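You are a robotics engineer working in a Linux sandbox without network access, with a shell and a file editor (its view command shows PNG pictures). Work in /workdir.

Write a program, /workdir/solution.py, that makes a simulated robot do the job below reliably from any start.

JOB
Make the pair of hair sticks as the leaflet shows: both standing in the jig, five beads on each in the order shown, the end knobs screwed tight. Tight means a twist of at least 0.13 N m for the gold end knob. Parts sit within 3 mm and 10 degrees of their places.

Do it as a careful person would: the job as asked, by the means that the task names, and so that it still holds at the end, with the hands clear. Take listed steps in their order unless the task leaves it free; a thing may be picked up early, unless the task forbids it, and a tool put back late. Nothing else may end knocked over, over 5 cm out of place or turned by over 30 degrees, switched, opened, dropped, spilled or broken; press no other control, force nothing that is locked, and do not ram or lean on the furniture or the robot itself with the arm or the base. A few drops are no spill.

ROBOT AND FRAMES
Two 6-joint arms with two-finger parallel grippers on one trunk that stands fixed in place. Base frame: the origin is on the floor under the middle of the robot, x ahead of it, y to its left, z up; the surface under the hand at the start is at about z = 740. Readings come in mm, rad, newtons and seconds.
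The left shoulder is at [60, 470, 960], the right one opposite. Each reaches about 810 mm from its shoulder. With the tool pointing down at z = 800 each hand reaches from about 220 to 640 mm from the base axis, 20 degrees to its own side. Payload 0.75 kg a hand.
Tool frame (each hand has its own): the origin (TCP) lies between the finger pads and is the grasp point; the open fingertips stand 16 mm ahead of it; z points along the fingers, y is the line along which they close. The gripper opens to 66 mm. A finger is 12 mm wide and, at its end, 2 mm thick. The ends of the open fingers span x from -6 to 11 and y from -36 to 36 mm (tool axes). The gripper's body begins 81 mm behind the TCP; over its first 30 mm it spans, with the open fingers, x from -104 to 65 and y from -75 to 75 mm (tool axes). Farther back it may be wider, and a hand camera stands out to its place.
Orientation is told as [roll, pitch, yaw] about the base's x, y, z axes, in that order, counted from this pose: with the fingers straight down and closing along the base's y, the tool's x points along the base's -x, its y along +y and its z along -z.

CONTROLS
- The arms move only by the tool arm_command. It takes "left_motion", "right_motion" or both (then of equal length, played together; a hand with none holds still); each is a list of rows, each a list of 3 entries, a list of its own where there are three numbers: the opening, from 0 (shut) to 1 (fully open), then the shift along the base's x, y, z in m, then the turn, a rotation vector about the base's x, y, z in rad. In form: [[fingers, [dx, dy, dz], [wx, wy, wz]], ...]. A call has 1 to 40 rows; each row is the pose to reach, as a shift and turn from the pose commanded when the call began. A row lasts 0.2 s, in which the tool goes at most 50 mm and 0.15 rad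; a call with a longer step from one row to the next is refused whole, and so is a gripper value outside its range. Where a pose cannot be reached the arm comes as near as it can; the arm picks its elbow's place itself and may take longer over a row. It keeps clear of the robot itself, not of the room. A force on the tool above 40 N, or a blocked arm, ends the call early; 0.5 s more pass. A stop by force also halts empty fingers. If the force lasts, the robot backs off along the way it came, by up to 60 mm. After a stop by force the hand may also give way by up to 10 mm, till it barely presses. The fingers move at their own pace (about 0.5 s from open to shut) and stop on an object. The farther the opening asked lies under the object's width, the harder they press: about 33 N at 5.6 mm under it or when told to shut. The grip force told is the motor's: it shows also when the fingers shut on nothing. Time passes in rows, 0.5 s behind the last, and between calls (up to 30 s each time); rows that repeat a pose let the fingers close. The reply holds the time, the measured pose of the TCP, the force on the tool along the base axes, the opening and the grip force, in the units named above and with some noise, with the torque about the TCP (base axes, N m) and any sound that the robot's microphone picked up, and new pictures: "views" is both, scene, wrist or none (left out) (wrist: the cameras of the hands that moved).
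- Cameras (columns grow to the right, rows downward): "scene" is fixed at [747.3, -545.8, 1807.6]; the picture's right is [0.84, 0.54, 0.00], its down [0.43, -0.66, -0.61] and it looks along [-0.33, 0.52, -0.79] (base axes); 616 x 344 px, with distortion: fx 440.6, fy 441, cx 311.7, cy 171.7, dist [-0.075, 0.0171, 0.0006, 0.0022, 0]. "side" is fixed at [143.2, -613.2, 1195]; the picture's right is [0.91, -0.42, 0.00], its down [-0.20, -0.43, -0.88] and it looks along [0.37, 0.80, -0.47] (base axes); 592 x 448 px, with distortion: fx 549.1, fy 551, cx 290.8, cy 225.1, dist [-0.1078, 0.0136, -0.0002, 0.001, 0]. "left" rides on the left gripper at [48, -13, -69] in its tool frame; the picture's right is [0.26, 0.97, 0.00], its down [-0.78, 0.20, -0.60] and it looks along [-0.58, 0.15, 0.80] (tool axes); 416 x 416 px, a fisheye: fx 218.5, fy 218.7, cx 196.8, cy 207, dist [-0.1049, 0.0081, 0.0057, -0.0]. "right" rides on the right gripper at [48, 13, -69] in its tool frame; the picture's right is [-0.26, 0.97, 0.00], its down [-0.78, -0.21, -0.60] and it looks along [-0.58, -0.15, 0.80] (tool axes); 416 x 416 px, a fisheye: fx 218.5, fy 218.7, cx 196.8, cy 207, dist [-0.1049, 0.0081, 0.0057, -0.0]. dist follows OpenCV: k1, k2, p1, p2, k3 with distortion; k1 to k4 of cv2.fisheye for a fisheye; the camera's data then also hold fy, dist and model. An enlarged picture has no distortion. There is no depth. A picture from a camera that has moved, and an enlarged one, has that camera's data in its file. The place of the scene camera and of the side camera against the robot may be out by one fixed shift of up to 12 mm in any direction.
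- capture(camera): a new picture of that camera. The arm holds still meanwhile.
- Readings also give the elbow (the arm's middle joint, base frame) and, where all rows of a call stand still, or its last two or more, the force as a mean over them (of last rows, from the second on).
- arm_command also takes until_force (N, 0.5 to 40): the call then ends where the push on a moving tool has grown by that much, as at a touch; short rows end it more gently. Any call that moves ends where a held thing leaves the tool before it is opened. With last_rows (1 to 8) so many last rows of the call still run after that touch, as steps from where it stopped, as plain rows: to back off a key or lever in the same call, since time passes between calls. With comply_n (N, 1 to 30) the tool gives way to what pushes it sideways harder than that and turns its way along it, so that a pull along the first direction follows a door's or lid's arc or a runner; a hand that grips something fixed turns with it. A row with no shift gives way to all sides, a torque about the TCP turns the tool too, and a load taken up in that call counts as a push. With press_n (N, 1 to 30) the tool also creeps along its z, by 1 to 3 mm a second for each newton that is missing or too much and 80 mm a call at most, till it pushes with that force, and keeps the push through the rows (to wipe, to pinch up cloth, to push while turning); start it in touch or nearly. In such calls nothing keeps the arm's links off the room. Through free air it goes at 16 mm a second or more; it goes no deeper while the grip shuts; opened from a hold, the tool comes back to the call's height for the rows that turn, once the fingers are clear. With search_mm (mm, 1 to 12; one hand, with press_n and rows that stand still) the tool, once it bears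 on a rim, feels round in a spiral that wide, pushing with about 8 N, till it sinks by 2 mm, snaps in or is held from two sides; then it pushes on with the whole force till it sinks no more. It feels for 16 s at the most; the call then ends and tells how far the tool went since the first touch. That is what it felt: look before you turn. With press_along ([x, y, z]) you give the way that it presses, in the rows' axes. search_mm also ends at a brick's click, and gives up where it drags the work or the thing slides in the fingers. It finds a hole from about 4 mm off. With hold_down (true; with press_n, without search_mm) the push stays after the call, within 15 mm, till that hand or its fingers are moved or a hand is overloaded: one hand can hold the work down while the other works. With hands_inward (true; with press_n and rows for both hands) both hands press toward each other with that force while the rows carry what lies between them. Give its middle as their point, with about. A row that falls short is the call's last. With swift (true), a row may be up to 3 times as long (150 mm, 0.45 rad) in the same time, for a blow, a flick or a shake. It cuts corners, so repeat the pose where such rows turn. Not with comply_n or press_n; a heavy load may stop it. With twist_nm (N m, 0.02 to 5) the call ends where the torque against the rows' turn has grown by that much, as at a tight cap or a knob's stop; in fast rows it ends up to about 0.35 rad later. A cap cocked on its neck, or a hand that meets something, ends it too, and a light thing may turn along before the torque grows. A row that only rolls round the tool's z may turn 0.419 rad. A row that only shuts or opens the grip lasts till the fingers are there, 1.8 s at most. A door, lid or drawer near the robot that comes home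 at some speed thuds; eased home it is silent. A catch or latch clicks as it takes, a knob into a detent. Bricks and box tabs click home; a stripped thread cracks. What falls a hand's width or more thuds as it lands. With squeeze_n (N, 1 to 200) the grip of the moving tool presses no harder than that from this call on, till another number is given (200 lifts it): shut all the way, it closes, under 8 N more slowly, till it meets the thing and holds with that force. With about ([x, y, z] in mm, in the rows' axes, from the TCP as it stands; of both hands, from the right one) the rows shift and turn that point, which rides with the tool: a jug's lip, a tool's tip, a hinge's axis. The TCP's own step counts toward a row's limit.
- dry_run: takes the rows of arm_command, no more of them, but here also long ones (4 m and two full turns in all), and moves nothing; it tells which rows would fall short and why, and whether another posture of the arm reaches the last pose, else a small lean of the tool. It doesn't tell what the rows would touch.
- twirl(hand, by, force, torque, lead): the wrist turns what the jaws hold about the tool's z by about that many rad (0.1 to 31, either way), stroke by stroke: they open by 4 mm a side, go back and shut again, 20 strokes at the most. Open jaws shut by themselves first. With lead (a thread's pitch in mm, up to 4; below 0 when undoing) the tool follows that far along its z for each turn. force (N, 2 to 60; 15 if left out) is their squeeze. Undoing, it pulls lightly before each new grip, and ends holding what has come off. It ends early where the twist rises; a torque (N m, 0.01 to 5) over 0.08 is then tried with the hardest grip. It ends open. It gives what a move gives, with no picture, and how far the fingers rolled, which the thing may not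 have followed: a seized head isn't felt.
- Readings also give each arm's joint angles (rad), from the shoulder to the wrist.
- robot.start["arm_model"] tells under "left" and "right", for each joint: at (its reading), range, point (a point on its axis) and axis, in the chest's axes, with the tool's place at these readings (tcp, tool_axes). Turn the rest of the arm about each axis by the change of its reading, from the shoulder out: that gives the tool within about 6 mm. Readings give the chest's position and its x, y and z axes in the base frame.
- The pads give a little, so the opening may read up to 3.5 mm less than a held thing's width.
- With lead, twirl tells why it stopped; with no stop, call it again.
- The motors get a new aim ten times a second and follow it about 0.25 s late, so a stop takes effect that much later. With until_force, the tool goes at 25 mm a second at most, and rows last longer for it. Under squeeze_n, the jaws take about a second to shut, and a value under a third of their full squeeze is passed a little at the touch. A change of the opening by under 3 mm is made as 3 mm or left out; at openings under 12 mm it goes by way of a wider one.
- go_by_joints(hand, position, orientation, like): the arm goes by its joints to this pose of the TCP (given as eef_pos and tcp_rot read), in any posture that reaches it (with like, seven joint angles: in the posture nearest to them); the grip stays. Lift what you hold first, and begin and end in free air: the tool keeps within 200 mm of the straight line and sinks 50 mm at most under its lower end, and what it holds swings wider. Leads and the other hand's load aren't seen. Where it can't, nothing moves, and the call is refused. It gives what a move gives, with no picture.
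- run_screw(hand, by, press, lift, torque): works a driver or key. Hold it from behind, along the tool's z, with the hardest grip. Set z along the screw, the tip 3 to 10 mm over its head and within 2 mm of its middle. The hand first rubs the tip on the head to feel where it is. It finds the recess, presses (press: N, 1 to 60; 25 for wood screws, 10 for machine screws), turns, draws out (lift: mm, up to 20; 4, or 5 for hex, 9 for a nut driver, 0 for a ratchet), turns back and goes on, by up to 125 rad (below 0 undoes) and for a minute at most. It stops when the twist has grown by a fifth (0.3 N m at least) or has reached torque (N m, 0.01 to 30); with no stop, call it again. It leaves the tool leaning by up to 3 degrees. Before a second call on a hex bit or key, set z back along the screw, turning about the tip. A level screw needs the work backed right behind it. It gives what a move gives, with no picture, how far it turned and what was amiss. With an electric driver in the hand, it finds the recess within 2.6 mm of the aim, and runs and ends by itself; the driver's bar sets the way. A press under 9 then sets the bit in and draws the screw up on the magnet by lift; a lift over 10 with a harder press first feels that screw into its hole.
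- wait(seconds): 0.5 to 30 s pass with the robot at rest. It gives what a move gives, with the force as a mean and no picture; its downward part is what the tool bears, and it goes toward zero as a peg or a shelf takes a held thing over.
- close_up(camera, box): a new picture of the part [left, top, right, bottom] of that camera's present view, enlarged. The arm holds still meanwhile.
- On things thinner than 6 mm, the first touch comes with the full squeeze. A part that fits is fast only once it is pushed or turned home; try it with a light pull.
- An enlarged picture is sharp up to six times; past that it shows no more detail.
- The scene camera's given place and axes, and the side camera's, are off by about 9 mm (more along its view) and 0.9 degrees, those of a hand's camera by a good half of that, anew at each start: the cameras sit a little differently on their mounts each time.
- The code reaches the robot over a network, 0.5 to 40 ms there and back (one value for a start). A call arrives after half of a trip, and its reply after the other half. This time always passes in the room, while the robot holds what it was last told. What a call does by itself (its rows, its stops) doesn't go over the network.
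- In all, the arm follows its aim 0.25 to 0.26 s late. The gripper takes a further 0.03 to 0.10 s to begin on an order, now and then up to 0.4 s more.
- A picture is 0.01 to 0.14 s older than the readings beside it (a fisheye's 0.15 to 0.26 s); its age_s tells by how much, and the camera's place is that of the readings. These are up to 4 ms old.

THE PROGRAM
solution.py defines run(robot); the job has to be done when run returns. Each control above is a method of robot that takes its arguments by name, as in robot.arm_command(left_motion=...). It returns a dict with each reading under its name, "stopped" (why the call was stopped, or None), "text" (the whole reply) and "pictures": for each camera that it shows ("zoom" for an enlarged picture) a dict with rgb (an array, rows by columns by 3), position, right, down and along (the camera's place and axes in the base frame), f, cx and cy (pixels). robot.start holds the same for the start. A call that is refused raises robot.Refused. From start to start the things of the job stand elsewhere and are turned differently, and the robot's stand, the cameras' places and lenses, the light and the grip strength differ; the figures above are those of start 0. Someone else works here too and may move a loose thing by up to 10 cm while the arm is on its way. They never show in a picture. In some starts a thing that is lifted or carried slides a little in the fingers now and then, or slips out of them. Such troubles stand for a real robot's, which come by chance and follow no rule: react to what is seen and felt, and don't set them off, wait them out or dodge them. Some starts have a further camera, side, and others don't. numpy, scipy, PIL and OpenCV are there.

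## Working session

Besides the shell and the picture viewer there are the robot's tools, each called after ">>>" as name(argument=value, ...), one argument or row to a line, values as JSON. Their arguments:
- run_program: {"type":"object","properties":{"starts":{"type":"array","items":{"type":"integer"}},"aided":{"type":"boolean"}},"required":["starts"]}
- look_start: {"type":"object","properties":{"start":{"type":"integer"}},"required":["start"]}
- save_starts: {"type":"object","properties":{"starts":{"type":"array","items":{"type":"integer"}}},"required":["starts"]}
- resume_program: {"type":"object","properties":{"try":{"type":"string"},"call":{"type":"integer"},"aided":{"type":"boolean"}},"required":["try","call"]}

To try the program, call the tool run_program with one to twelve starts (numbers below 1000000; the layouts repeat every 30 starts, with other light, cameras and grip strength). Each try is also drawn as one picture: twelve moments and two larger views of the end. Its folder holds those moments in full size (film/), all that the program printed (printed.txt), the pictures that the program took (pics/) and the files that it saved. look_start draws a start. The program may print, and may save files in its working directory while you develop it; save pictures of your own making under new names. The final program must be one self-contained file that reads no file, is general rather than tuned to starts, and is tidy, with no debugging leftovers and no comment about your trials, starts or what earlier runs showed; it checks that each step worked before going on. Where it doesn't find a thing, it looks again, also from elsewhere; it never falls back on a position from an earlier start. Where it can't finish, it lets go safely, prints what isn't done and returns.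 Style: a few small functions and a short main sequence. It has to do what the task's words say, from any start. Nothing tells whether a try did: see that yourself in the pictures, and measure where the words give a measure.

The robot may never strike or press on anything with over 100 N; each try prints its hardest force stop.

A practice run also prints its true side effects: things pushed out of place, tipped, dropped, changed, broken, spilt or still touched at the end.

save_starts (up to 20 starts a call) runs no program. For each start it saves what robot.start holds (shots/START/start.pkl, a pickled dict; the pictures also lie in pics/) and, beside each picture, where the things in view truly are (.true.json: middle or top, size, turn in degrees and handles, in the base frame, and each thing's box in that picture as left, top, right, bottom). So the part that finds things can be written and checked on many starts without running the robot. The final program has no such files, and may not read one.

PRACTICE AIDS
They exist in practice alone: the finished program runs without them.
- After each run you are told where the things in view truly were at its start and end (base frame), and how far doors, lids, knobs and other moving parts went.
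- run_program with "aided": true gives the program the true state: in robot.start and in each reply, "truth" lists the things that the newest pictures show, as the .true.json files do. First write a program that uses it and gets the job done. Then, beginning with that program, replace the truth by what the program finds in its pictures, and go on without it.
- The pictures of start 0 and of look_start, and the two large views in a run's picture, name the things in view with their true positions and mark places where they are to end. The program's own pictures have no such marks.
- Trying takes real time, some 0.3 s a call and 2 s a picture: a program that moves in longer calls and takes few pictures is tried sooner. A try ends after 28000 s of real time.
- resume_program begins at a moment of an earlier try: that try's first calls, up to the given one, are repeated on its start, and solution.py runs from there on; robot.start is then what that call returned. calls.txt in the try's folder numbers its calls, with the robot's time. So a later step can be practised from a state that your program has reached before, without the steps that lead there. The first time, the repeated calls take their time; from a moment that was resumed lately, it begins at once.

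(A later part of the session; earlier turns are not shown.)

```bash
cd /workdir && ls && ls dev && cat dev/mk.sh && cat dev/core.py
```

```text
dev
pics
runs
shots
solution.py
start0
tmp
calib_data.py
core.py
dbg.py
dims.py
e1.py
e10.py
e11.py
e12.py
e2.py
e3.py
e4.py
e5.py
e6.py
e7.py
e8.py
e9.py
job.py
lib0.py
mk.sh
starts.py
vision.py
#!/bin/bash
cd /workdir; cat dev/core.py dev/vision.py $(ls dev/job.py 2>/dev/null) dev/dbg.py dev/$1.py > solution.py; python3 -c "import ast;ast.parse(open('/workdir/solution.py').read())"
import itertools

import cv2
import numpy as np
from scipy.optimize import least_squares
from scipy.spatial.transform import Rotation

# Lengths are in mm and angles in rad, in the base frame unless said otherwise.
X, Y, Z = np.eye(3)
TABLE = 740.0
FINGERTIP = 16.0            # from the TCP to the ends of the fingers
FULL_OPENING = 66.0
WRIST_REACH = 601.0         # from the shoulder to the wrist, with the elbow still bent a little
FIELD_OF_VIEW = 1.08         # from the axis of a hand camera to the rim of its picture
FRICTION = np.array([2.2, 4.0, 7.5, 2.7, 4.0, 3.3]) / 1000   # how far each joint trails its aim
SHOULDER_FRICTION, SHOULDER_DROOP = 33e-6, 58e-6             # for each mm that the hand is held out
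# Boxes round the fingertips, the fingers, the camera, the body and the wrist; the first two widen with the opening.
HAND = np.array([[(-8, -7, -10), (8, 7, 18)], [(-20, -30, -81), (20, 30, -10)], [(25, -32, -81), (68, 32, -52)],
                 [(-104, -75, -130), (65, 75, -81)], [(-50, -50, -230), (50, 50, -130)]], float)
FINGERS = np.array([[-Y, Y]] * 2 + [[0 * Y, 0 * Y]] * 3)
TRIM_STEP = np.repeat([4.0, 0.02], 3)


class Trouble(Exception):
    """A step has not worked."""


# ---------------------------------------------------------------- geometry

def unit(v):
    v = np.asarray(v, float)
    return v / np.linalg.norm(v, axis=-1, keepdims=True)


def length(v):
    return float(np.linalg.norm(v))


def turn(vector):
    return cv2.Rodrigues(np.asarray(vector, float))[0]


def turn_between(start, end):
    return Rotation.from_matrix(end @ start.T).as_rotvec()


def aligning(start, end):
    """The least turn that takes one direction to another."""
    return Rotation.align_vectors([end], [start])[0].as_matrix()


def between(start, end, step, angle):
    """Evenly spaced poses from one pose to another, the first left out."""
    shift, swing = end[0] - start[0], turn_between(start[1], end[1])
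    count = int(max(length(shift) / step, length(swing) / angle)) + 1
    return [(start[0] + shift * share, turn(swing * share) @ start[1]) for share in np.arange(1, count + 1) / count]


def nearest_rotation(matrix):
    u, _, vt = np.linalg.svd(matrix)
    return u @ vt


def level(heading):
    return np.array([np.cos(heading), np.sin(heading), 0.0])


def wrapped(angle):
    return (angle + np.pi) % (2 * np.pi) - np.pi


def heading_of(v):
    return float(np.arctan2(v[1], v[0]))


def attitude(heading, lean=0.0):
    """Tool axes with the fingers down, leaning towards the heading, and the camera behind them."""
    return turn(Z * heading) @ turn(-Y * lean) @ np.diag([-1.0, 1.0, -1.0])


class View:
    """A picture, with the true places of its camera and of the tool that carries it."""

    def __init__(self, picture, tool, mount):
        self.picture, self.rgb, self.tool = picture, picture["rgb"], tool
        self.origin, self.axes = tool[0] + tool[1] @ mount[0], tool[1] @ mount[1]
        self.focal = np.array([picture["f"], picture.get("fy", picture["f"])])
        self.middle = np.array([picture["cx"], picture["cy"]])
        self.fisheye = picture["dist"] if picture.get("model") == "fisheye" else None

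    def bend(self, angle):
        return 1 + sum(k * angle ** (2 * i + 2) for i, k in enumerate(self.fisheye))

    def project(self, points):
        local = (np.asarray(points, float) - self.origin) @ self.axes
        across, along = local[..., :2], local[..., 2:]
        if self.fisheye is None:
            return across / np.maximum(along, 1e-3) * self.focal + self.middle
        radius = np.linalg.norm(across, axis=-1, keepdims=True) + 1e-9
        angle = np.minimum(np.arctan2(radius, along), 1.7)
        return across / radius * angle * self.bend(angle) * self.focal + self.middle

    def rays(self, pixels):
        across = (np.asarray(pixels, float) - self.middle) / self.focal
        radius = np.linalg.norm(across, axis=-1, keepdims=True) + 1e-9
        angle = np.arctan(radius)
        if self.fisheye is not None:
            for _ in range(20):
                angle = radius / self.bend(angle)
        return np.concatenate([across / radius * np.sin(angle), np.cos(angle)], -1) @ self.axes.T

    def scale(self, point):
        """Pixels to the mm at a point."""
        return np.linalg.norm(self.project(point + np.eye(3)) - self.project(point), 2)

    def shows(self, points, margin=0):
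        pixels = self.project(points)
        inside = np.all((pixels > margin) & (pixels < np.array(self.rgb.shape[1::-1]) - 1 - margin), axis=-1)
        return inside & (unit(points - self.origin) @ self.axes[:, 2] > np.cos(FIELD_OF_VIEW))

    def at_height(self, pixels, z):
        rays = self.rays(pixels)
        return self.origin + rays * (z - self.origin[2]) / rays[..., 2:]

    def to_tool(self, points):
        return (points - self.tool[0]) @ self.tool[1]

    def from_tool(self, points):
        return self.tool[0] + points @ self.tool[1].T


def triangulate(sights):
    """The point nearest to the rays of all (view, pixel) pairs."""
    across = [np.eye(3) - np.outer(ray, ray) for ray in (view.rays(pixel) for view, pixel in sights)]
    return np.linalg.solve(sum(across), sum(a @ view.origin for a, (view, _) in zip(across, sights)))


# ---------------------------------------------------------------- arms

class Arm:
    """One arm, moved in true poses: the offsets and the friction of its joints are allowed for."""

    JOINTS = [0, 1, 3, 4, 5, 6]

    def __init__(self, robot, side):
        self.robot, self.side = robot, side
        start, model = robot.start, robot.start["arm_model"][side]
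        chest, origin = np.array(start["chest axes"]).T, np.array(start["chest position"])
        self.zero, self.limits, points, axes = (
            np.array(model[key])[self.JOINTS] for key in ("at", "range", "point", "axis"))
        self.points, self.axes = origin + points @ chest.T, unit(axes @ chest.T)
        self.home = origin + chest @ model["tcp"], nearest_rotation(chest @ np.array(model["tool_axes"]).T)
        self.shoulder = self.points[1]
        self.hand_length = length(self.home[0] - self.points[4])
        self.offsets = np.zeros(6)      # true joint angles less the readings
        self.trim = np.zeros(6)         # shift and turn that the aim needs beyond friction and droop
        self.shift = np.zeros(3)        # from the arm's own reckoning to the frame that both arms share
        self.lens = start["pictures"][side]
        self.camera_shift = np.zeros(3)
        self.take(start)
        self.aim = self.aim_for(self.joints, 0.6 * np.eye(6)[1])
        self.opening = self.width
        position, axes = self.forward(self.joints)
        self.told_mount = self.mount = (
            (self.lens["position"] - position) @ axes, axes.T @ self.camera_axes(self.lens))

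    def take(self, reply):
        """Notes a reply; the coarse joint readings are refined by the tool's reading."""
        self.reply = reply
        rough = np.array(reply[self.side + "_joint angles"])[self.JOINTS]
        position, axes, jacobian, _ = self.chain(rough)
        read = Rotation.from_euler("xyz", reply[self.side + "_tcp_rot"]).as_matrix() @ attitude(0)
        miss = np.r_[reply[self.side + "_eef_pos"] + self.shift - position, turn_between(axes, read)]
        weights = np.repeat([0.005, 0.4], 3)
        self.joints = rough + np.linalg.lstsq(np.vstack([jacobian * weights[:, None], np.eye(6)]),
                                              np.r_[miss * weights, np.zeros(6)], rcond=None)[0]
        self.width = reply[self.side + "_gripper_width"]
        self.force = np.array(reply[self.side + "_wrist_force"])
        return reply

    def chain(self, joints):
        """The tool's position and axes, its Jacobian, and a point on each joint."""
        rotation, shift, axes, points = np.eye(3), self.shift, [], []
        for axis, point, angle in zip(self.axes, self.points, joints - self.zero):
            axes.append(rotation @ axis)
            points.append(rotation @ point + shift)
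            step = turn(axis * angle)
            rotation, shift = rotation @ step, shift + rotation @ (point - step @ point)
        position = rotation @ self.home[0] + shift
        return position, rotation @ self.home[1], np.c_[np.cross(axes, position - points), axes].T, points

    def forward(self, joints):
        return self.chain(joints)[:2]

    def inverse(self, position, rotation, near):
        joints = np.array(near, float)
        for _ in range(60):
            at, axes, jacobian, _ = self.chain(joints)
            step = np.linalg.lstsq(jacobian, np.r_[position - at, turn_between(axes, rotation)], rcond=None)[0]
            joints += step * min(1.0, 0.2 / (abs(step).max() + 1e-12))
            if abs(step).max() < 1e-6:
                return joints
        raise Trouble(f"the {self.side} arm cannot reach {np.round(position)}")

    @property
    def pose(self):
        return self.forward(self.joints + self.offsets)

    @property
    def position(self):
        return self.pose[0]

    @property
    def rotation(self):
        return self.pose[1]

    def displace(self, shift):
        self.shift, self.aim = self.shift + shift, (self.aim[0] + shift, self.aim[1])

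    def heading_to(self, point):
        return heading_of(point - self.shoulder)

    def reaches(self, position, rotation, margin=0.0):
        wrist = position - self.hand_length * rotation[:, 2]
        return 200 < length(wrist - self.shoulder) < WRIST_REACH - margin

    def aim_for(self, joints, ways):
        """The pose to command so that joints that turn these ways come to these readings."""
        position, axes = self.forward(joints)
        lever = length((position - 120 * axes[:, 2] - self.shoulder)[:2])
        lead = ways * FRICTION
        lead[1] += lever * (ways[1] * SHOULDER_FRICTION - SHOULDER_DROOP)
        position, axes = self.forward(joints + lead)
        return position + self.trim[:3], turn(self.trim[3:]) @ axes

    def send(self, aims, **options):
        """Plays one row for each aim, and more where a step would be too long."""
        steps = []
        for aim in aims:
            steps += between(steps[-1] if steps else self.aim, aim, 45.0, 0.14)
        for first in range(0, len(steps), 40):
            rows = [[min(1.0, self.opening / FULL_OPENING), ((position - self.aim[0]) / 1000).tolist(),
                     turn_between(self.aim[1], axes).tolist()] for position, axes in steps[first:first + 40]]
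            self.take(self.robot.arm_command(**{self.side + "_motion": rows}, **options))
            self.aim = steps[first:first + 40][-1]
            if self.reply["stopped"]:
                self.aim = self.forward(self.joints)
                raise Trouble(f"the {self.side} arm was stopped: {self.reply['stopped']}")

    def follow(self, path, learn=0.5, **options):
        """Leads the joints along a path of true angles, then eases off so that they stay there."""
        path, aims, ways = np.array(path) - self.offsets, [], np.zeros(6)
        for last, joints in zip([self.joints, *path], path):
            ways = np.clip(ways + (joints - last) / 0.001, -1, 1)
            aims.append(self.aim_for(joints, ways))
        self.send(aims + [aims[-1]] * 2 + [self.aim_for(path[-1], np.zeros(6))], **options)
        (wanted, wanted_axes), (position, axes) = self.forward(path[-1]), self.forward(self.joints)
        self.trim += learn * np.clip(np.r_[wanted - position, turn_between(axes, wanted_axes)],
                                     -TRIM_STEP, TRIM_STEP)

    def route(self, poses, step, start=None):
        """Joint angles along straight lines through the poses, from here or from other angles."""
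        path = [self.joints + self.offsets if start is None else start]
        for start, end in zip([self.forward(path[0]), *poses], poses):
            for position, axes in between(start, end, step, min(0.12, step / 100)):
                path.append(self.inverse(position, axes, path[-1]))
        if not self.within_limits(np.array(path[1:])):
            raise Trouble(f"the way of the {self.side} arm passes a joint's stop")
        return path[1:]

    def posture(self, position, rotation):
        """The joint angles for a pose, with the elbow up and the wrist bent down; None if there are none."""
        if not self.reaches(position, rotation, 10.0):
            return None
        outward = self.heading_to(position)
        roll = heading_of(turn(-Z * outward) @ rotation[:, 1]) - np.pi / 2
        try:
            joints = self.inverse(position, rotation, [-outward, 0.4, 1.6, 0, 1.1, -outward - wrapped(outward + roll)])
        except Trouble:
            return None
        return joints if joints[4] > 0.15 and self.within_limits(joints) else None

    def within_limits(self, joints):
        return bool(np.all((self.limits[:, 0] + 0.08 < joints) & (joints < self.limits[:, 1] - 0.08)))

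    def clearance(self, joints, opening, obstacles):
        """The least distance from the hand and the forearm to some balls (x, y, z, radius)."""
        position, axes, _, (_, _, elbow, _, wrist, _) = self.chain(joints)
        local = (obstacles[:, :3] - position) @ axes
        boxes = HAND + FINGERS * opening / 2
        gaps = np.linalg.norm(local[:, None] - np.clip(local[:, None], boxes[:, 0], boxes[:, 1]), axis=-1).min(axis=1)
        share = np.clip((obstacles[:, :3] - wrist) @ (elbow - wrist) / length(elbow - wrist) ** 2, 0, 1)
        forearm = np.linalg.norm(obstacles[:, :3] - wrist - share[:, None] * (elbow - wrist), axis=1) - 45
        return float(np.min(np.minimum(gaps, forearm) - obstacles[:, 3]))

    def move(self, *poses, step=30.0, **options):
        self.follow(self.route(poses, step), **options)

    def approach(self, position, rotation, within=0.7, run_up=12 * Z, tries=5):
        """Comes to a pose from a little way off, over again until it lies on the line of the run-up."""
        for attempt in range(tries):
            self.move((position + run_up, rotation), learn=0.0)
            self.move((position, rotation), step=3.0, learn=1 / (1.3 + attempt))
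            miss = self.position - position
            if length(np.cross(miss, unit(run_up))) < within and abs(miss @ unit(run_up)) < 2.5 * within:
                return

    def grip(self, opening, **options):
        self.opening = max(0.0, opening)
        self.send([self.aim] * 3, **options)

    @staticmethod
    def camera_axes(picture):
        return nearest_rotation(np.array([picture["right"], picture["down"], picture["along"]]).T)

    def joints_in(self, picture, near):
        """The joint readings that a picture was taken with."""
        axes = self.camera_axes(picture) @ self.told_mount[1].T
        return self.inverse(picture["position"] + self.shift - self.camera_shift - axes @ self.told_mount[0], axes, near)

    def view_of(self, picture, joints):
        return View(picture, self.forward(joints + self.offsets), self.mount)

    def look(self):
        picture = self.robot.capture(camera=self.side)["pictures"][self.side]
        return self.view_of(picture, self.joints_in(picture, self.joints))

    def look_closely(self, point, radius):
        """An enlarged picture of what lies within the radius of a point."""
        wide = self.view_of(self.lens, self.joints)
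        middle = wide.project(point)
        half = max(12.0, radius / length(point - wide.origin) * wide.focal[0])
        size = np.array(wide.rgb.shape[1::-1])
        low = np.clip(middle - half, 0, size - 2 * half)
        picture = self.robot.close_up(camera=self.side, box=[int(v) for v in (*low, *(low + 2 * half))])["pictures"]["zoom"]
        return self.view_of(picture, self.joints_in(picture, self.joints))


# ---------------------------------------------------------------- calibration

def steady_picture(views):
    """What all views of a hand camera share: the dark fingers on a light ground."""
    return np.percentile([cv2.cvtColor(view.rgb, cv2.COLOR_RGB2GRAY) for view in views], 85, axis=0)


def matched_rays(views, facing):
    """Rows (view, view, ray, ray) for features seen twice, found in pictures redrawn to face one way."""
    steady = steady_picture(views)
    scenery = cv2.erode(np.uint8(steady > 0.5 * np.percentile(steady, 80)), np.ones((9, 9)))
    grid = np.stack([*np.meshgrid(*[np.arange(-450, 450) / 360] * 2), np.ones((900, 900))], -1) @ facing.T
    sift, features = cv2.SIFT_create(2000, contrastThreshold=0.015, enable_precise_upscale=True), []
    for view in views:
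        pixels = view.project(view.origin + grid).astype(np.float32)
        grey = cv2.remap(cv2.cvtColor(view.rgb, cv2.COLOR_RGB2GRAY), pixels, None, cv2.INTER_CUBIC)
        points = sift.detect(grey, cv2.remap(scenery, pixels, None, cv2.INTER_NEAREST))
        points = list({point.pt: point for point in points}.values())
        for point in points:
            point.angle = 0.0
        if len(points) > 10:
            points, looks = sift.compute(grey, points)
            rays = unit([[(p.pt[0] - 450) / 360, (p.pt[1] - 450) / 360, 1] for p in points])
            features.append((views.index(view), rays @ facing.T @ view.axes, looks))
    return [(i, j, *rays_i[best.queryIdx], *rays_j[best.trainIdx])
            for (i, rays_i, looks_i), (j, rays_j, looks_j) in itertools.combinations(features, 2)
            for best, second in cv2.BFMatcher().knnMatch(looks_i, looks_j, k=2)
            if best.distance < 0.7 * second.distance]


def fit_offsets(arm, shots):
    """Fits the joints' offsets and the camera's mount so that all shots (picture, joints) agree."""
    views = [arm.view_of(*shot) for shot in shots]
    pairs = np.reshape(matched_rays(views, attitude(0)) + matched_rays(views, attitude(0, 1.2)), (-1, 8))
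    pairs = pairs[np.sum(pairs[:, 2:5] * pairs[:, 5:], axis=1) < np.cos(0.02)]
    first, second = pairs[:, :2].astype(int).T
    spread = np.r_[1e-4, 0.002, 0.002, 0.06, 0.06, 0.06, [5.0] * 3, [0.008] * 3]

    def gaps(values):
        values = values * spread
        arm.offsets = values[:6]
        arm.mount = arm.told_mount[0] + values[6:9], turn(values[9:]) @ arm.told_mount[1]
        views = [arm.view_of(*shot) for shot in shots]
        origins, axes = np.array([v.origin for v in views]), np.array([v.axes for v in views])
        a = np.einsum("nij,nj->ni", axes[first], pairs[:, 2:5])
        b = np.einsum("nij,nj->ni", axes[second], pairs[:, 5:])
        base = unit(origins[second] - origins[first])
        return np.sum(np.cross(a, b) * base, 1) / np.sqrt(np.sum(np.cross(a, base) ** 2 + np.cross(b, base) ** 2, 1))

    def misfit(values, scale):
        misses = gaps(values) / scale
        return np.r_[np.sign(misses) * np.sqrt(np.log1p(misses ** 2)), 4 * values]

    values = np.zeros(12)
    for scale in (0.02, 0.005, 0.0015):
        values = least_squares(misfit, values, args=(scale,), max_nfev=25).x
    return int(np.sum(abs(gaps(values)) < 0.002))


def survey(arm):
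    """Takes a picture at each station; returns the shots (picture, joints)."""
    pictures, joints = [], []
    for pose in stations(arm):
        arm.move(pose)
        pictures.append(arm.look().picture)
        joints.append(arm.joints)
    poses = [arm.forward(j) for j in joints]
    fit = np.linalg.lstsq(np.vstack([np.c_[axes, np.eye(3)] for _, axes in poses]),
                          np.hstack([p["position"] - at for p, (at, _) in zip(pictures, poses)]), rcond=None)[0]
    arm.told_mount = arm.mount = (
        fit[:3], nearest_rotation(sum(axes.T @ arm.camera_axes(p) for p, (_, axes) in zip(pictures, poses))))
    arm.camera_shift = fit[3:]
    return [(picture, arm.joints_in(picture, near)) for picture, near in zip(pictures, joints)]


def stations(arm):
    """Poses high over the table, turned and tilted every way, on the arm's own side."""
    side = np.sign(arm.shoulder[1])
    table = [(330, 330, 950, 0.0, 0.0, 0.0), (400, 380, 900, -0.7, 0.1, 0.3), (430, 300, 900, -1.4, -0.2, 0.0),
             (330, 260, 910, -0.9, 0.5, -0.3), (420, 220, 920, 0.5, 0.1, 0.35), (380, 150, 900, 0.0, 0.6, 0.0),
             (440, 90, 950, -0.6, 0.3, 0.0), (350, 80, 930, -1.5, 0.0, 0.25), (350, 90, 900, -0.7, 0.5, 0.2),
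             (330, 130, 970, -0.3, -0.3, -0.2), (400, 130, 900, 0.4, 0.0, 0.0), (300, 200, 900, 0.1, 0.2, -0.35),
             (420, 200, 980, -0.4, 0.6, 0.3), (370, 250, 930, -0.5, 0.0, 0.0)]
    return [(np.array([x, side * y, z]), attitude(side * heading, lean) @ turn(X * side * roll))
            for x, y, z, heading, lean, roll in table]
```

```bash
cd /workdir && cat dev/vision.py dev/job.py
```

```text
# ---------------------------------------------------------------- outlines

def lathe(profile, sides=36):
    """Points on a body of revolution about z, from its (height, radius) pairs."""
    return np.array([radius * level(angle) + height * Z for height, radius in profile
                     for angle in np.arange(sides) * 2 * np.pi / sides])


def slab(profile):
    """The corners of a body with oblong sections along z, from its (height, thickness, width) triples."""
    return np.array([(x * thickness / 2, y * width / 2, height)
                     for height, thickness, width in profile for x in (-1, 1) for y in (-1, 1)])


def outline(view, parts):
    """Points on the outline of some convex parts, and its outward normals in the picture."""
    facing = aligning(Z, sum(unit(part - view.origin).mean(0) for part in parts))

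    def flat(points):
        local = (points - view.origin) @ facing
        return np.float32(local[:, :2] / local[:, 2:] * view.focal[0])

    hulls = [cv2.convexHull(flat(part), returnPoints=False)[:, 0] for part in parts]
    rings = [part[np.r_[hull, hull[0]]] for part, hull in zip(parts, hulls)]
    points, normals = [], []
    for ring in rings:
        run = np.r_[0, np.cumsum(np.linalg.norm(np.diff(unit(ring - view.origin), axis=0), axis=1))] * view.focal[0]
        rim, next_to = (np.column_stack([np.interp(np.arange(0.5, run[-1], 3.0) - back, run, ring[:, k])
                                         for k in range(3)]) for back in (0.0, 0.3))
        free = view.shows(rim, 4)
        for other in rings:
            if other is not ring:
                contour = flat(other)
                free[free] = [cv2.pointPolygonTest(contour, p, True) < -1 for p in flat(rim[free]).tolist()]
        points.append(rim[free])
        normals.append(unit(view.project(rim[free]) - view.project(next_to[free])) @ [[0, -1], [1, 0]])
    return np.vstack(points), np.vstack(normals)


def colours(rgb):
    """The logarithms of brightness, of red to green and of blue to green."""
    red, green, blue = np.moveaxis(np.log(np.float32(rgb) + 20), -1, 0)
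    return np.stack([(red + green + blue) / 3, red - green, blue - green], axis=-1)


def slopes(view, blur):
    """The gradients of brightness and of two colour ratios, as an array (row, column, channel, xy)."""
    layers = colours(cv2.GaussianBlur(np.float32(view.rgb), (0, 0), blur)) * np.float32([0.75, 1, 1])
    return np.stack(np.gradient(layers, axis=(1, 0)), axis=-1) * blur


def best_shift(view, pixels, normals, reach):
    """The shift in pixels, within reach, at which an outline agrees best with the picture's edges."""
    field = slopes(view, 2.5)
    field = field / (np.linalg.norm(field, axis=(2, 3), keepdims=True) + 0.012)
    field = np.pad(field, [(reach, reach), (reach, reach), (0, 0), (0, 0)])
    score = sum(np.linalg.norm(field[row:row + 2 * reach + 1:2, column:column + 2 * reach + 1:2] @ normal, axis=2) ** 2
                for (column, row), normal in zip(np.rint(pixels).astype(int), normals))
    return np.array(np.unravel_index(np.argmax(score), score.shape))[::-1] * 2 - reach


def nearest_edges(field, pixels, normals, reach):
    """How far along each normal the clearest edge lies, and how clear it is (0 to 1)."""
    steps = np.arange(-2 * reach, 2 * reach + 0.1, 0.25)
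    places = np.float32(pixels[:, None] + steps[:, None] * normals[:, None])
    across = sum(cv2.remap(field[..., k].copy(), places, None, cv2.INTER_CUBIC) * normals[:, None, None, k]
                 for k in range(2))
    strength = np.linalg.norm(across, axis=2)
    peaks = strength * (strength >= np.roll(strength, 1, 1)) * (strength >= np.roll(strength, -1, 1))
    peaks[:, [0, -1]] = 0
    clear = peaks / (peaks + 0.015)
    best = np.argmax(clear * np.exp(-0.5 * (steps / reach) ** 2), axis=1)
    return steps[best], clear[np.arange(len(best)), best]


def fit_outline(view, parts, pose, reach, spread, tilt=0.0, within=np.inf, marks=()):
    """Fits convex parts to a picture's edges, from a guess at their pose that may be reach mm off.

    spread (mm along x, y, z) and tilt (rad about them) say how firmly the guess is held; only the
    outline within so many mm of the parts' origin counts. Returns the pose and the share found.
    """
    def placed(values):
        return pose[0] + values[:3] * spread, turn(values[3:] * tilt) @ pose[1]

    def misses(values):
        position, axes = placed(values)
        return np.sum((view.project(position + own @ axes.T) - pixels) * normals, axis=1) - gaps

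    def misfit(values, soft):
        return np.r_[clear * soft * np.arctan(misses(values) / soft) / 3, values]

    values, field = np.zeros(6), slopes(view, 1.2)
    for search in (None, 5.0, 3.0, 2.0, 2.0):
        position, axes = placed(values)
        points, normals = map(np.vstack, zip(*(outline(view, [position + part @ axes.T for part in group])
                                               for group in [parts, *([mark] for mark in marks)])))
        near = np.linalg.norm(points - position, axis=1) < within
        if near.sum() < 8:
            return pose, 0.0
        own, pixels, normals = (points[near] - position) @ axes, view.project(points[near]), normals[near]
        if search:
            gaps, clear = nearest_edges(field, pixels, normals, search)
        else:
            gaps, clear = normals @ best_shift(view, pixels, normals, int(reach * view.scale(position))), 1.0
        values = least_squares(misfit, values, args=((search or 100.0) / 2,)).x
    return placed(values), float(np.mean((abs(misses(values)) < 1.5) & (clear > 0.3)))


# ---------------------------------------------------------------- maps

MAP_STEP = 1.5
MAP = np.stack(np.meshgrid(np.arange(120, 760, MAP_STEP), np.arange(-480, 600, MAP_STEP), [0.0], indexing="ij"),
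               axis=-1)[:, :, 0]


def plan_of(view, height):
    """The colours of a picture, redrawn as a map of the plane at that height; dark where it shows nothing."""
    points = MAP + height * Z
    seen = view.shows(points) & (unit(view.origin - points)[..., 2] > 0.55)
    return colours(cv2.remap(view.rgb, np.float32(view.project(points)), None, cv2.INTER_LINEAR) * seen[..., None])


def mean_around(plan, radius):
    steps = np.arange(-int(radius / MAP_STEP), int(radius / MAP_STEP) + 1) * MAP_STEP
    disc = np.float32(np.hypot(*np.meshgrid(steps, steps)) <= radius)
    return cv2.filter2D(plan, -1, disc / disc.sum())


def spots(view, height, radius, least=0.08):
    """(place, colour, colour around it) of the patches that differ from their ground on every side, clearest first."""
    plan = plan_of(view, height)
    inside, near = mean_around(plan, 0.75 * radius), mean_around(plan, 0.4 * radius)
    around = np.array([np.roll(near, np.rint((radius + 7) / MAP_STEP * level(angle)[:2]).astype(int), (0, 1))
                       for angle in np.arange(12) * np.pi / 6])
    ground = np.median(around, axis=0)
    away = (inside - ground) / (np.linalg.norm(inside - ground, axis=-1, keepdims=True) + 1e-3)
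    contrast = mean_around(np.sum((inside - around) * away, axis=-1).min(axis=0), 0.4 * radius)
    top = np.argwhere((contrast >= cv2.dilate(contrast, np.ones((15, 15)))) & (contrast > least))
    return [(MAP[i, j] + height * Z, inside[i, j], ground[i, j])
            for i, j in sorted(top, key=lambda at: -contrast[tuple(at)])]


def has_hue(colour, hue, leeway):
    """Whether a colour has about this hue; the hue None stands for white or grey."""
    if hue is None:
        return length(colour[1:]) < 0.5 * leeway
    return length(colour[1:]) > 0.2 and unit(colour[1:]) @ level(hue)[:2] > np.cos(leeway)


# ---------------------------------------------------------------- the things

PIN_TIP, POINT = 73.4, -120.6       # along a stick, from the middle of its collar
STICK = [slab([(-2.5, 4.2, 10.5), (-93, 4.2, 10.5), (POINT + 0.8, 2.5, 3.4), (POINT, 1.5, 2.4)]),
         lathe([(-2.5, 6.1), (-1.5, 7.1), (2.5, 7.1)]), lathe([(2.5, 1.8), (65.6, 1.8)], 16),
         lathe([(65.6, 2), (70.6, 2), (PIN_TIP - 0.5, 0.8), (PIN_TIP, 0.3)], 16)]
SLOT = [slab([(0, 5.9, 11.8)])]


def lying(heading):
    """Axes with z level along the heading and x upright."""
    return np.column_stack([-Z, np.cross(level(heading), -Z), level(heading)])


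def along(pose, height):
    return pose[0] + height * pose[1][:, 2]


def sight_stick(arm, pose, height, reach=6.0):
    """Finds one place on a stick in an enlarged picture; returns the view and the pixel."""
    view = arm.look_closely(along(pose, height), reach + 8)
    (place, _), share = fit_outline(view, [part - height * Z for part in STICK], (along(pose, height), pose[1]),
                                    reach, reach, within=9.0)
    keep('sight',(vd(view),(place-height*pose[1][:,2],pose[1]),share))
    if share < 0.4:
        raise Trouble("the stick is not where it should be")
    return view, view.project(place)


def measure_stick(arm, pose):
    """A stick's pose from the directions in which its point, its collar and the tip of its pin are seen."""
    heights = POINT, 0.0, PIN_TIP
    sights = [sight_stick(arm, pose, height) for height in heights]

    def placed(values):
        return pose[0] + values[:3], turn(values[3:]) @ pose[1]

    def misfit(values):
        return np.hstack([np.cross(along(placed(values), height) - view.origin, view.rays(pixel))
                          for height, (view, pixel) in zip(heights, sights)] + [values[3:] / 100])

    return placed(least_squares(misfit, np.zeros(6)).x)
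```

```bash
cd /workdir && cat dev/dbg.py dev/e12.py tmp/pre.py
```

```text
import pickle, time
np.set_printoptions(precision=2, suppress=True, linewidth=200)
def truth(r,name): return [np.array(t['centre']) for t in r['truth'] if name in t['name']]
KEEP={}
def keep(name,obj):
    KEEP.setdefault(name,[]).append(obj)
def vd(v): return dict(picture=v.picture,tool=v.tool,mount=(v.to_tool(v.origin),v.tool[1].T@v.axes))
def dv(d): return View(d['picture'],d['tool'],d['mount'])
def dump(): pickle.dump(KEEP,open('K.pkl','wb'))
class FakeRobot:
    def __init__(s,start): s.start=start
def draw(view,parts,pose,im=None,k=2,col=(0,255,0)):
    if im is None: im=cv2.resize(view.rgb,None,fx=k,fy=k,interpolation=cv2.INTER_CUBIC)
    pts,n=outline(view,[pose[0]+p@pose[1].T for p in parts])
    for p in view.project(pts): cv2.circle(im,tuple(int(round(a)) for a in ((p+.5)*k-.5)*16),int(10*k),col,-1,cv2.LINE_AA,4)
    return im
def sheet(ims,cols,size=None,out='/workdir/tmp/m.png'):
    size=size or 1600//cols
    ims=[cv2.resize(i,(size,size),interpolation=cv2.INTER_AREA) for i in ims]
    ims+=[ims[0]*0]*(-len(ims)%cols)
    cv2.imwrite(out,np.vstack([np.hstack(ims[i:i+cols]) for i in range(0,len(ims),cols)])[...,::-1])
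def crop(im,c,h):
    return cv2.getRectSubPix(im,(int(2*h),int(2*h)),(float(c[0]),float(c[1])))
class Rec:
    """counts calls, logs them"""
    def __init__(s,robot,n=0,verbose=False):
        s.r=robot; s.n=n; s.start=robot.start; s.Refused=robot.Refused; s.verbose=verbose; s.log=open('log.txt','w'); s.last=robot.start
    def __getattr__(s,name):
        f=getattr(s.r,name)
        def g(**k):
            s.n+=1; r=f(**k); s.last=r
            s.log.write(f"--- {s.n} {name} { {a:(len(b) if 'motion' in a else b) for a,b in k.items()} }\n{r.get('text','')}\n"); s.log.flush()
            return r
        return g
import copy
def checkpoint(name,robot,arms,**more):
    st=[{k:v for k,v in a.__dict__.items() if k!='robot'} for a in arms]
    pickle.dump((robot.n,st,more),open(f'ck_{name}.pkl','wb')); print('checkpoint',name,'call',robot.n)
def restore(robot,path):
    n,st,more=pickle.load(open(path,'rb')); robot=Rec(robot,n); arms=[]
    for d in st:
        a=Arm.__new__(Arm); a.__dict__.update(d); a.robot=robot; arms.append(a)
    return robot,arms,more
def run(robot):
    try: main(robot)
    finally: dump()
def snap(A,name,point=None,radius=25):
    v=A.look() if point is None else A.look_closely(point,radius)
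    keep(name,vd(v)); return v
def fixed(robot,cam,name,box=None):
    r=robot.capture(camera=cam) if box is None else robot.close_up(camera=cam,box=box)
    keep(name,list(r['pictures'].values())[0]); return r
def main(robot):
    robot,(L,Rr),more=restore(robot,'/workdir/runs/019_start0/ck_over.pkl'); held=more['held']; slot=more['slot']
    def measure():
        nonlocal held
        P,R=L.pose; p=measure_stick(L,(P+R@held[0],R@held[1])); P,R=L.pose; held=(p[0]-P)@R,R.T@p[1]
        print('held',held[0],held[1][:,2]*100,'point',held[0]+POINT*held[1][:,2],L.width); return p
    def over(h):
        Rt=held[1].T
        return slot+h*Z-Rt@(held[0]+POINT*held[1][:,2]),Rt
    slots=[]
    for i in range(2):
        measure(); L.move(over(10)); measure()
        v=snap(L,'slot',slot,12); p,sc=fit_outline(v,SLOT,(slot,np.eye(3)),6,np.array([5,5,.01])); print('slot',p[0],slot,sc); slot=p[0]; slots.append(slot)
        L.approach(*over(4)); print('err',L.position-over(4)[0],L.force); snap(L,'z',slot,14)
        for h in (-8,-62):
            L.move(over(h),step=4,learn=0); print(h,'err',L.position-over(h)[0],L.force,L.reply['left_ft_torque'],L.width)
        snap(L,'z')
        L.grip(25); print(L.reply['text'][-200:]); snap(L,'z')
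        P,R=L.pose; L.move((P-40*X,R),step=8); snap(L,'z')
        v=snap(L,'z',slot+50*Z,25); p,sc=fit_outline(v,STICK,(slot+50*Z,np.eye(3)),15,np.array([.5,.5,10]),0,9.); print('collar',p[0]-slot,sc)
        if i: break
        c=np.array([388,267,764.]); R=attitude(-1.585,-0.45); L.opening=30
        L.move((P+[-60,60,80],R@np.eye(3) if 0 else L.rotation),(c+[0,30,150],R),(c+[0,30,30],R))
        pose=measure_stick(L,(c,lying(-1.585))); print(pose)
        R=attitude(heading_of(pose[1][:,2]),-0.45); g=along(pose,-28)+2*Z
        L.approach(g,R); L.grip(0); held=(pose[0]-L.position)@L.rotation,L.rotation.T@pose[1]
        L.move((g+30*Z,R),step=8); slot=slot+[1.5,80,0]; L.move((g+180*Z,R),over(40))
    P,R=L.pose; L.move((P+[-30,0,130],R)); L.move(stations(L)[0])
    checkpoint('in',robot,[L,Rr],slots=slots)
    fixed(robot,'side','side')
import os
os.chdir('/workdir')
for f in 'core vision job dbg starts'.split():
    if os.path.exists(f'dev/{f}.py'): exec(open(f'dev/{f}.py').read())
def loadK(r): return pickle.load(open(glob.glob(f'runs/{r}*/K.pkl')[0],'rb'))
```

```bash
cd /workdir && ls start0/pics runs runs/021_start0 shots | head -120; cat dev/starts.py; cat dev/e11.py dev/e10.py | head -120
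```

```text
runs:
002_start1
004_start3
005_start0
006_start0
007_start1
007_start2
008_start0
008_start1
009_start3
010_start3
011_start3
012_start0
012_start8
013_start3
014_start3
015_start0
015_start13
015_start4
016_start0
017_start0
018_start0
019_start0
020_start0
021_start0

runs/021_start0:
K.pkl
calls.txt
ck_in.pkl
film
film.png
log.txt
pics
printed.txt
solution.py

shots:
0
1
10
11
12
13
14
15
16
17
18
19
2
20
21
22
23
24
25
26
27
28
29
3
4
5
6
7
8
9

start0/pics:
000_left.json
000_left.png
000_right.json
000_right.png
000_scene.json
000_scene.png
000_side.json
000_side.png
import json,glob
def things(s):
    th={}
    for f in glob.glob(f'/workdir/shots/{s}/pics/*.true.json'):
        for t in json.load(open(f))['things']: th[(t['name'],tuple(t['centre']))]=t
    return list(th.values())
def load(s): return pickle.load(open(f'/workdir/shots/{s}/start.pkl','rb'))
def main(robot):
    robot,(L,Rr),more=restore(robot,'/workdir/runs/016_start0/ck_cal.pkl')
    R=attitude(-0.3,0.1); slot=np.array([467.5,27,816.])
    sights=[]
    for off in ([-10,-30,70],[-10,45,70],[20,0,50]):
        L.move((slot+off,attitude(0,1.12))); v=snap(L,'slot',slot,20)
        p,sc=fit_outline([v],SLOT,(slot,np.eye(3)),8,np.array([5,5,3.]),np.array([0,0,.03])); print(p[0],sc); sights.append((v,v.project(p[0])))
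    slot=triangulate(sights); print('slot',slot)
    c=np.array([436,268,764.]); R=attitude(-1.57,-0.45)
    L.opening=30
    L.move((c+[0,30,110],R),(c+[0,30,30],R))
    v=snap(L,'stick'); pose,sc=fit_outline([v],STICK,(c,lying(-1.57)),8,np.array([5,5,5.]),np.array([.01,.01,.05])); print(pose[0],sc)
    R=attitude(heading_of(pose[1][:,2]),-0.45); g=pose[0]-30*pose[1][:,2]+3*Z
    L.approach(g,R); print('at',L.position-g); snap(L,'stick')
    L.grip(0); print(L.width,L.reply['left_grasp_force'],L.force); snap(L,'stick')
    held=(pose[0]-L.position)@L.rotation,L.rotation.T@pose[1]
    def measure():
        nonlocal held
        v=snap(L,'held'); guess=v.from_tool(held[0]),v.tool[1]@held[1]
        p,sc=fit_outline([v],STICK,guess,4,3.0,0.05); held=v.to_tool(p[0]),v.tool[1].T@p[1]; keep('heldp',p)
        print('held',held[0],held[1][:,2]*100,'point',held[0]+POINT*held[1][:,2],sc,L.width); return p
    measure()
    L.move((g+30*Z,R),step=8); measure()
    L.move((g+150*Z,R)); measure()
    def over(h):
        up=np.eye(3); Rt=up@held[1].T
        return slot+h*Z-Rt@(held[0]+POINT*held[1][:,2]),Rt
    print(over(30))
    L.move(over(40)); measure()
    L.move(over(15)); p=measure()
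    for z in (POINT,0,PIN_TIP): snap(L,'zoom',p[0]+z*p[1][:,2],20)
    checkpoint('over',robot,[L,Rr],held=held,slot=slot)
    fixed(robot,'side','side')
    Rr.move((np.array([440,-120,880.]),attitude(1.3,0.9))); snap(Rr,'R'); snap(Rr,'R',slot+[7,-10,20],50)
def main(robot):
    robot=Rec(robot)
    L=Arm(robot,'left'); Rr=Arm(robot,'right'); keep('start',robot.start)
    Rr.move(stations(Rr)[0])
    for A in (L,Rr):
        shots=survey(A); n=fit_offsets(A,shots); keep('shots',shots)
        print(n,np.degrees(A.offsets),A.mount[0]-A.told_mount[0]); A.move(stations(A)[0])
    checkpoint('cal',robot,[L,Rr],truth=robot.start['truth'])
    s=truth(robot.start,'stick')[1]; c=s+[0,-21,0]
    for h,lean,off in ((-1.57,-0.45,[0,26,30]),(-1.57,0.0,[0,-40,35]),(-0.3,0.3,[0,0,30])):
        L.move((c+off+40*Z,attitude(h,lean)),(c+off,attitude(h,lean)))
        snap(L,'stick'); snap(L,'stick',c,22); snap(L,'stick',s+[0,-92,0],22); snap(L,'stick',s+[0,90,0],25)
        L.move((c+off+40*Z,attitude(h,lean)))
    m=np.mean(truth(robot.start,'stick'),0); jig=m+[52,-222,56]
    L.move((c+140*Z,attitude(0,0.3)))
    for off,h,lean in (([0,0,60],-0.3,0.1),([-30,0,120],0,1.1),([20,40,50],-0.8,0.0)):
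        L.move((jig+off,attitude(h,lean))); snap(L,'slot'); snap(L,'slot',jig+38*Y,20); snap(L,'slot',jig-38*Y,20)
```

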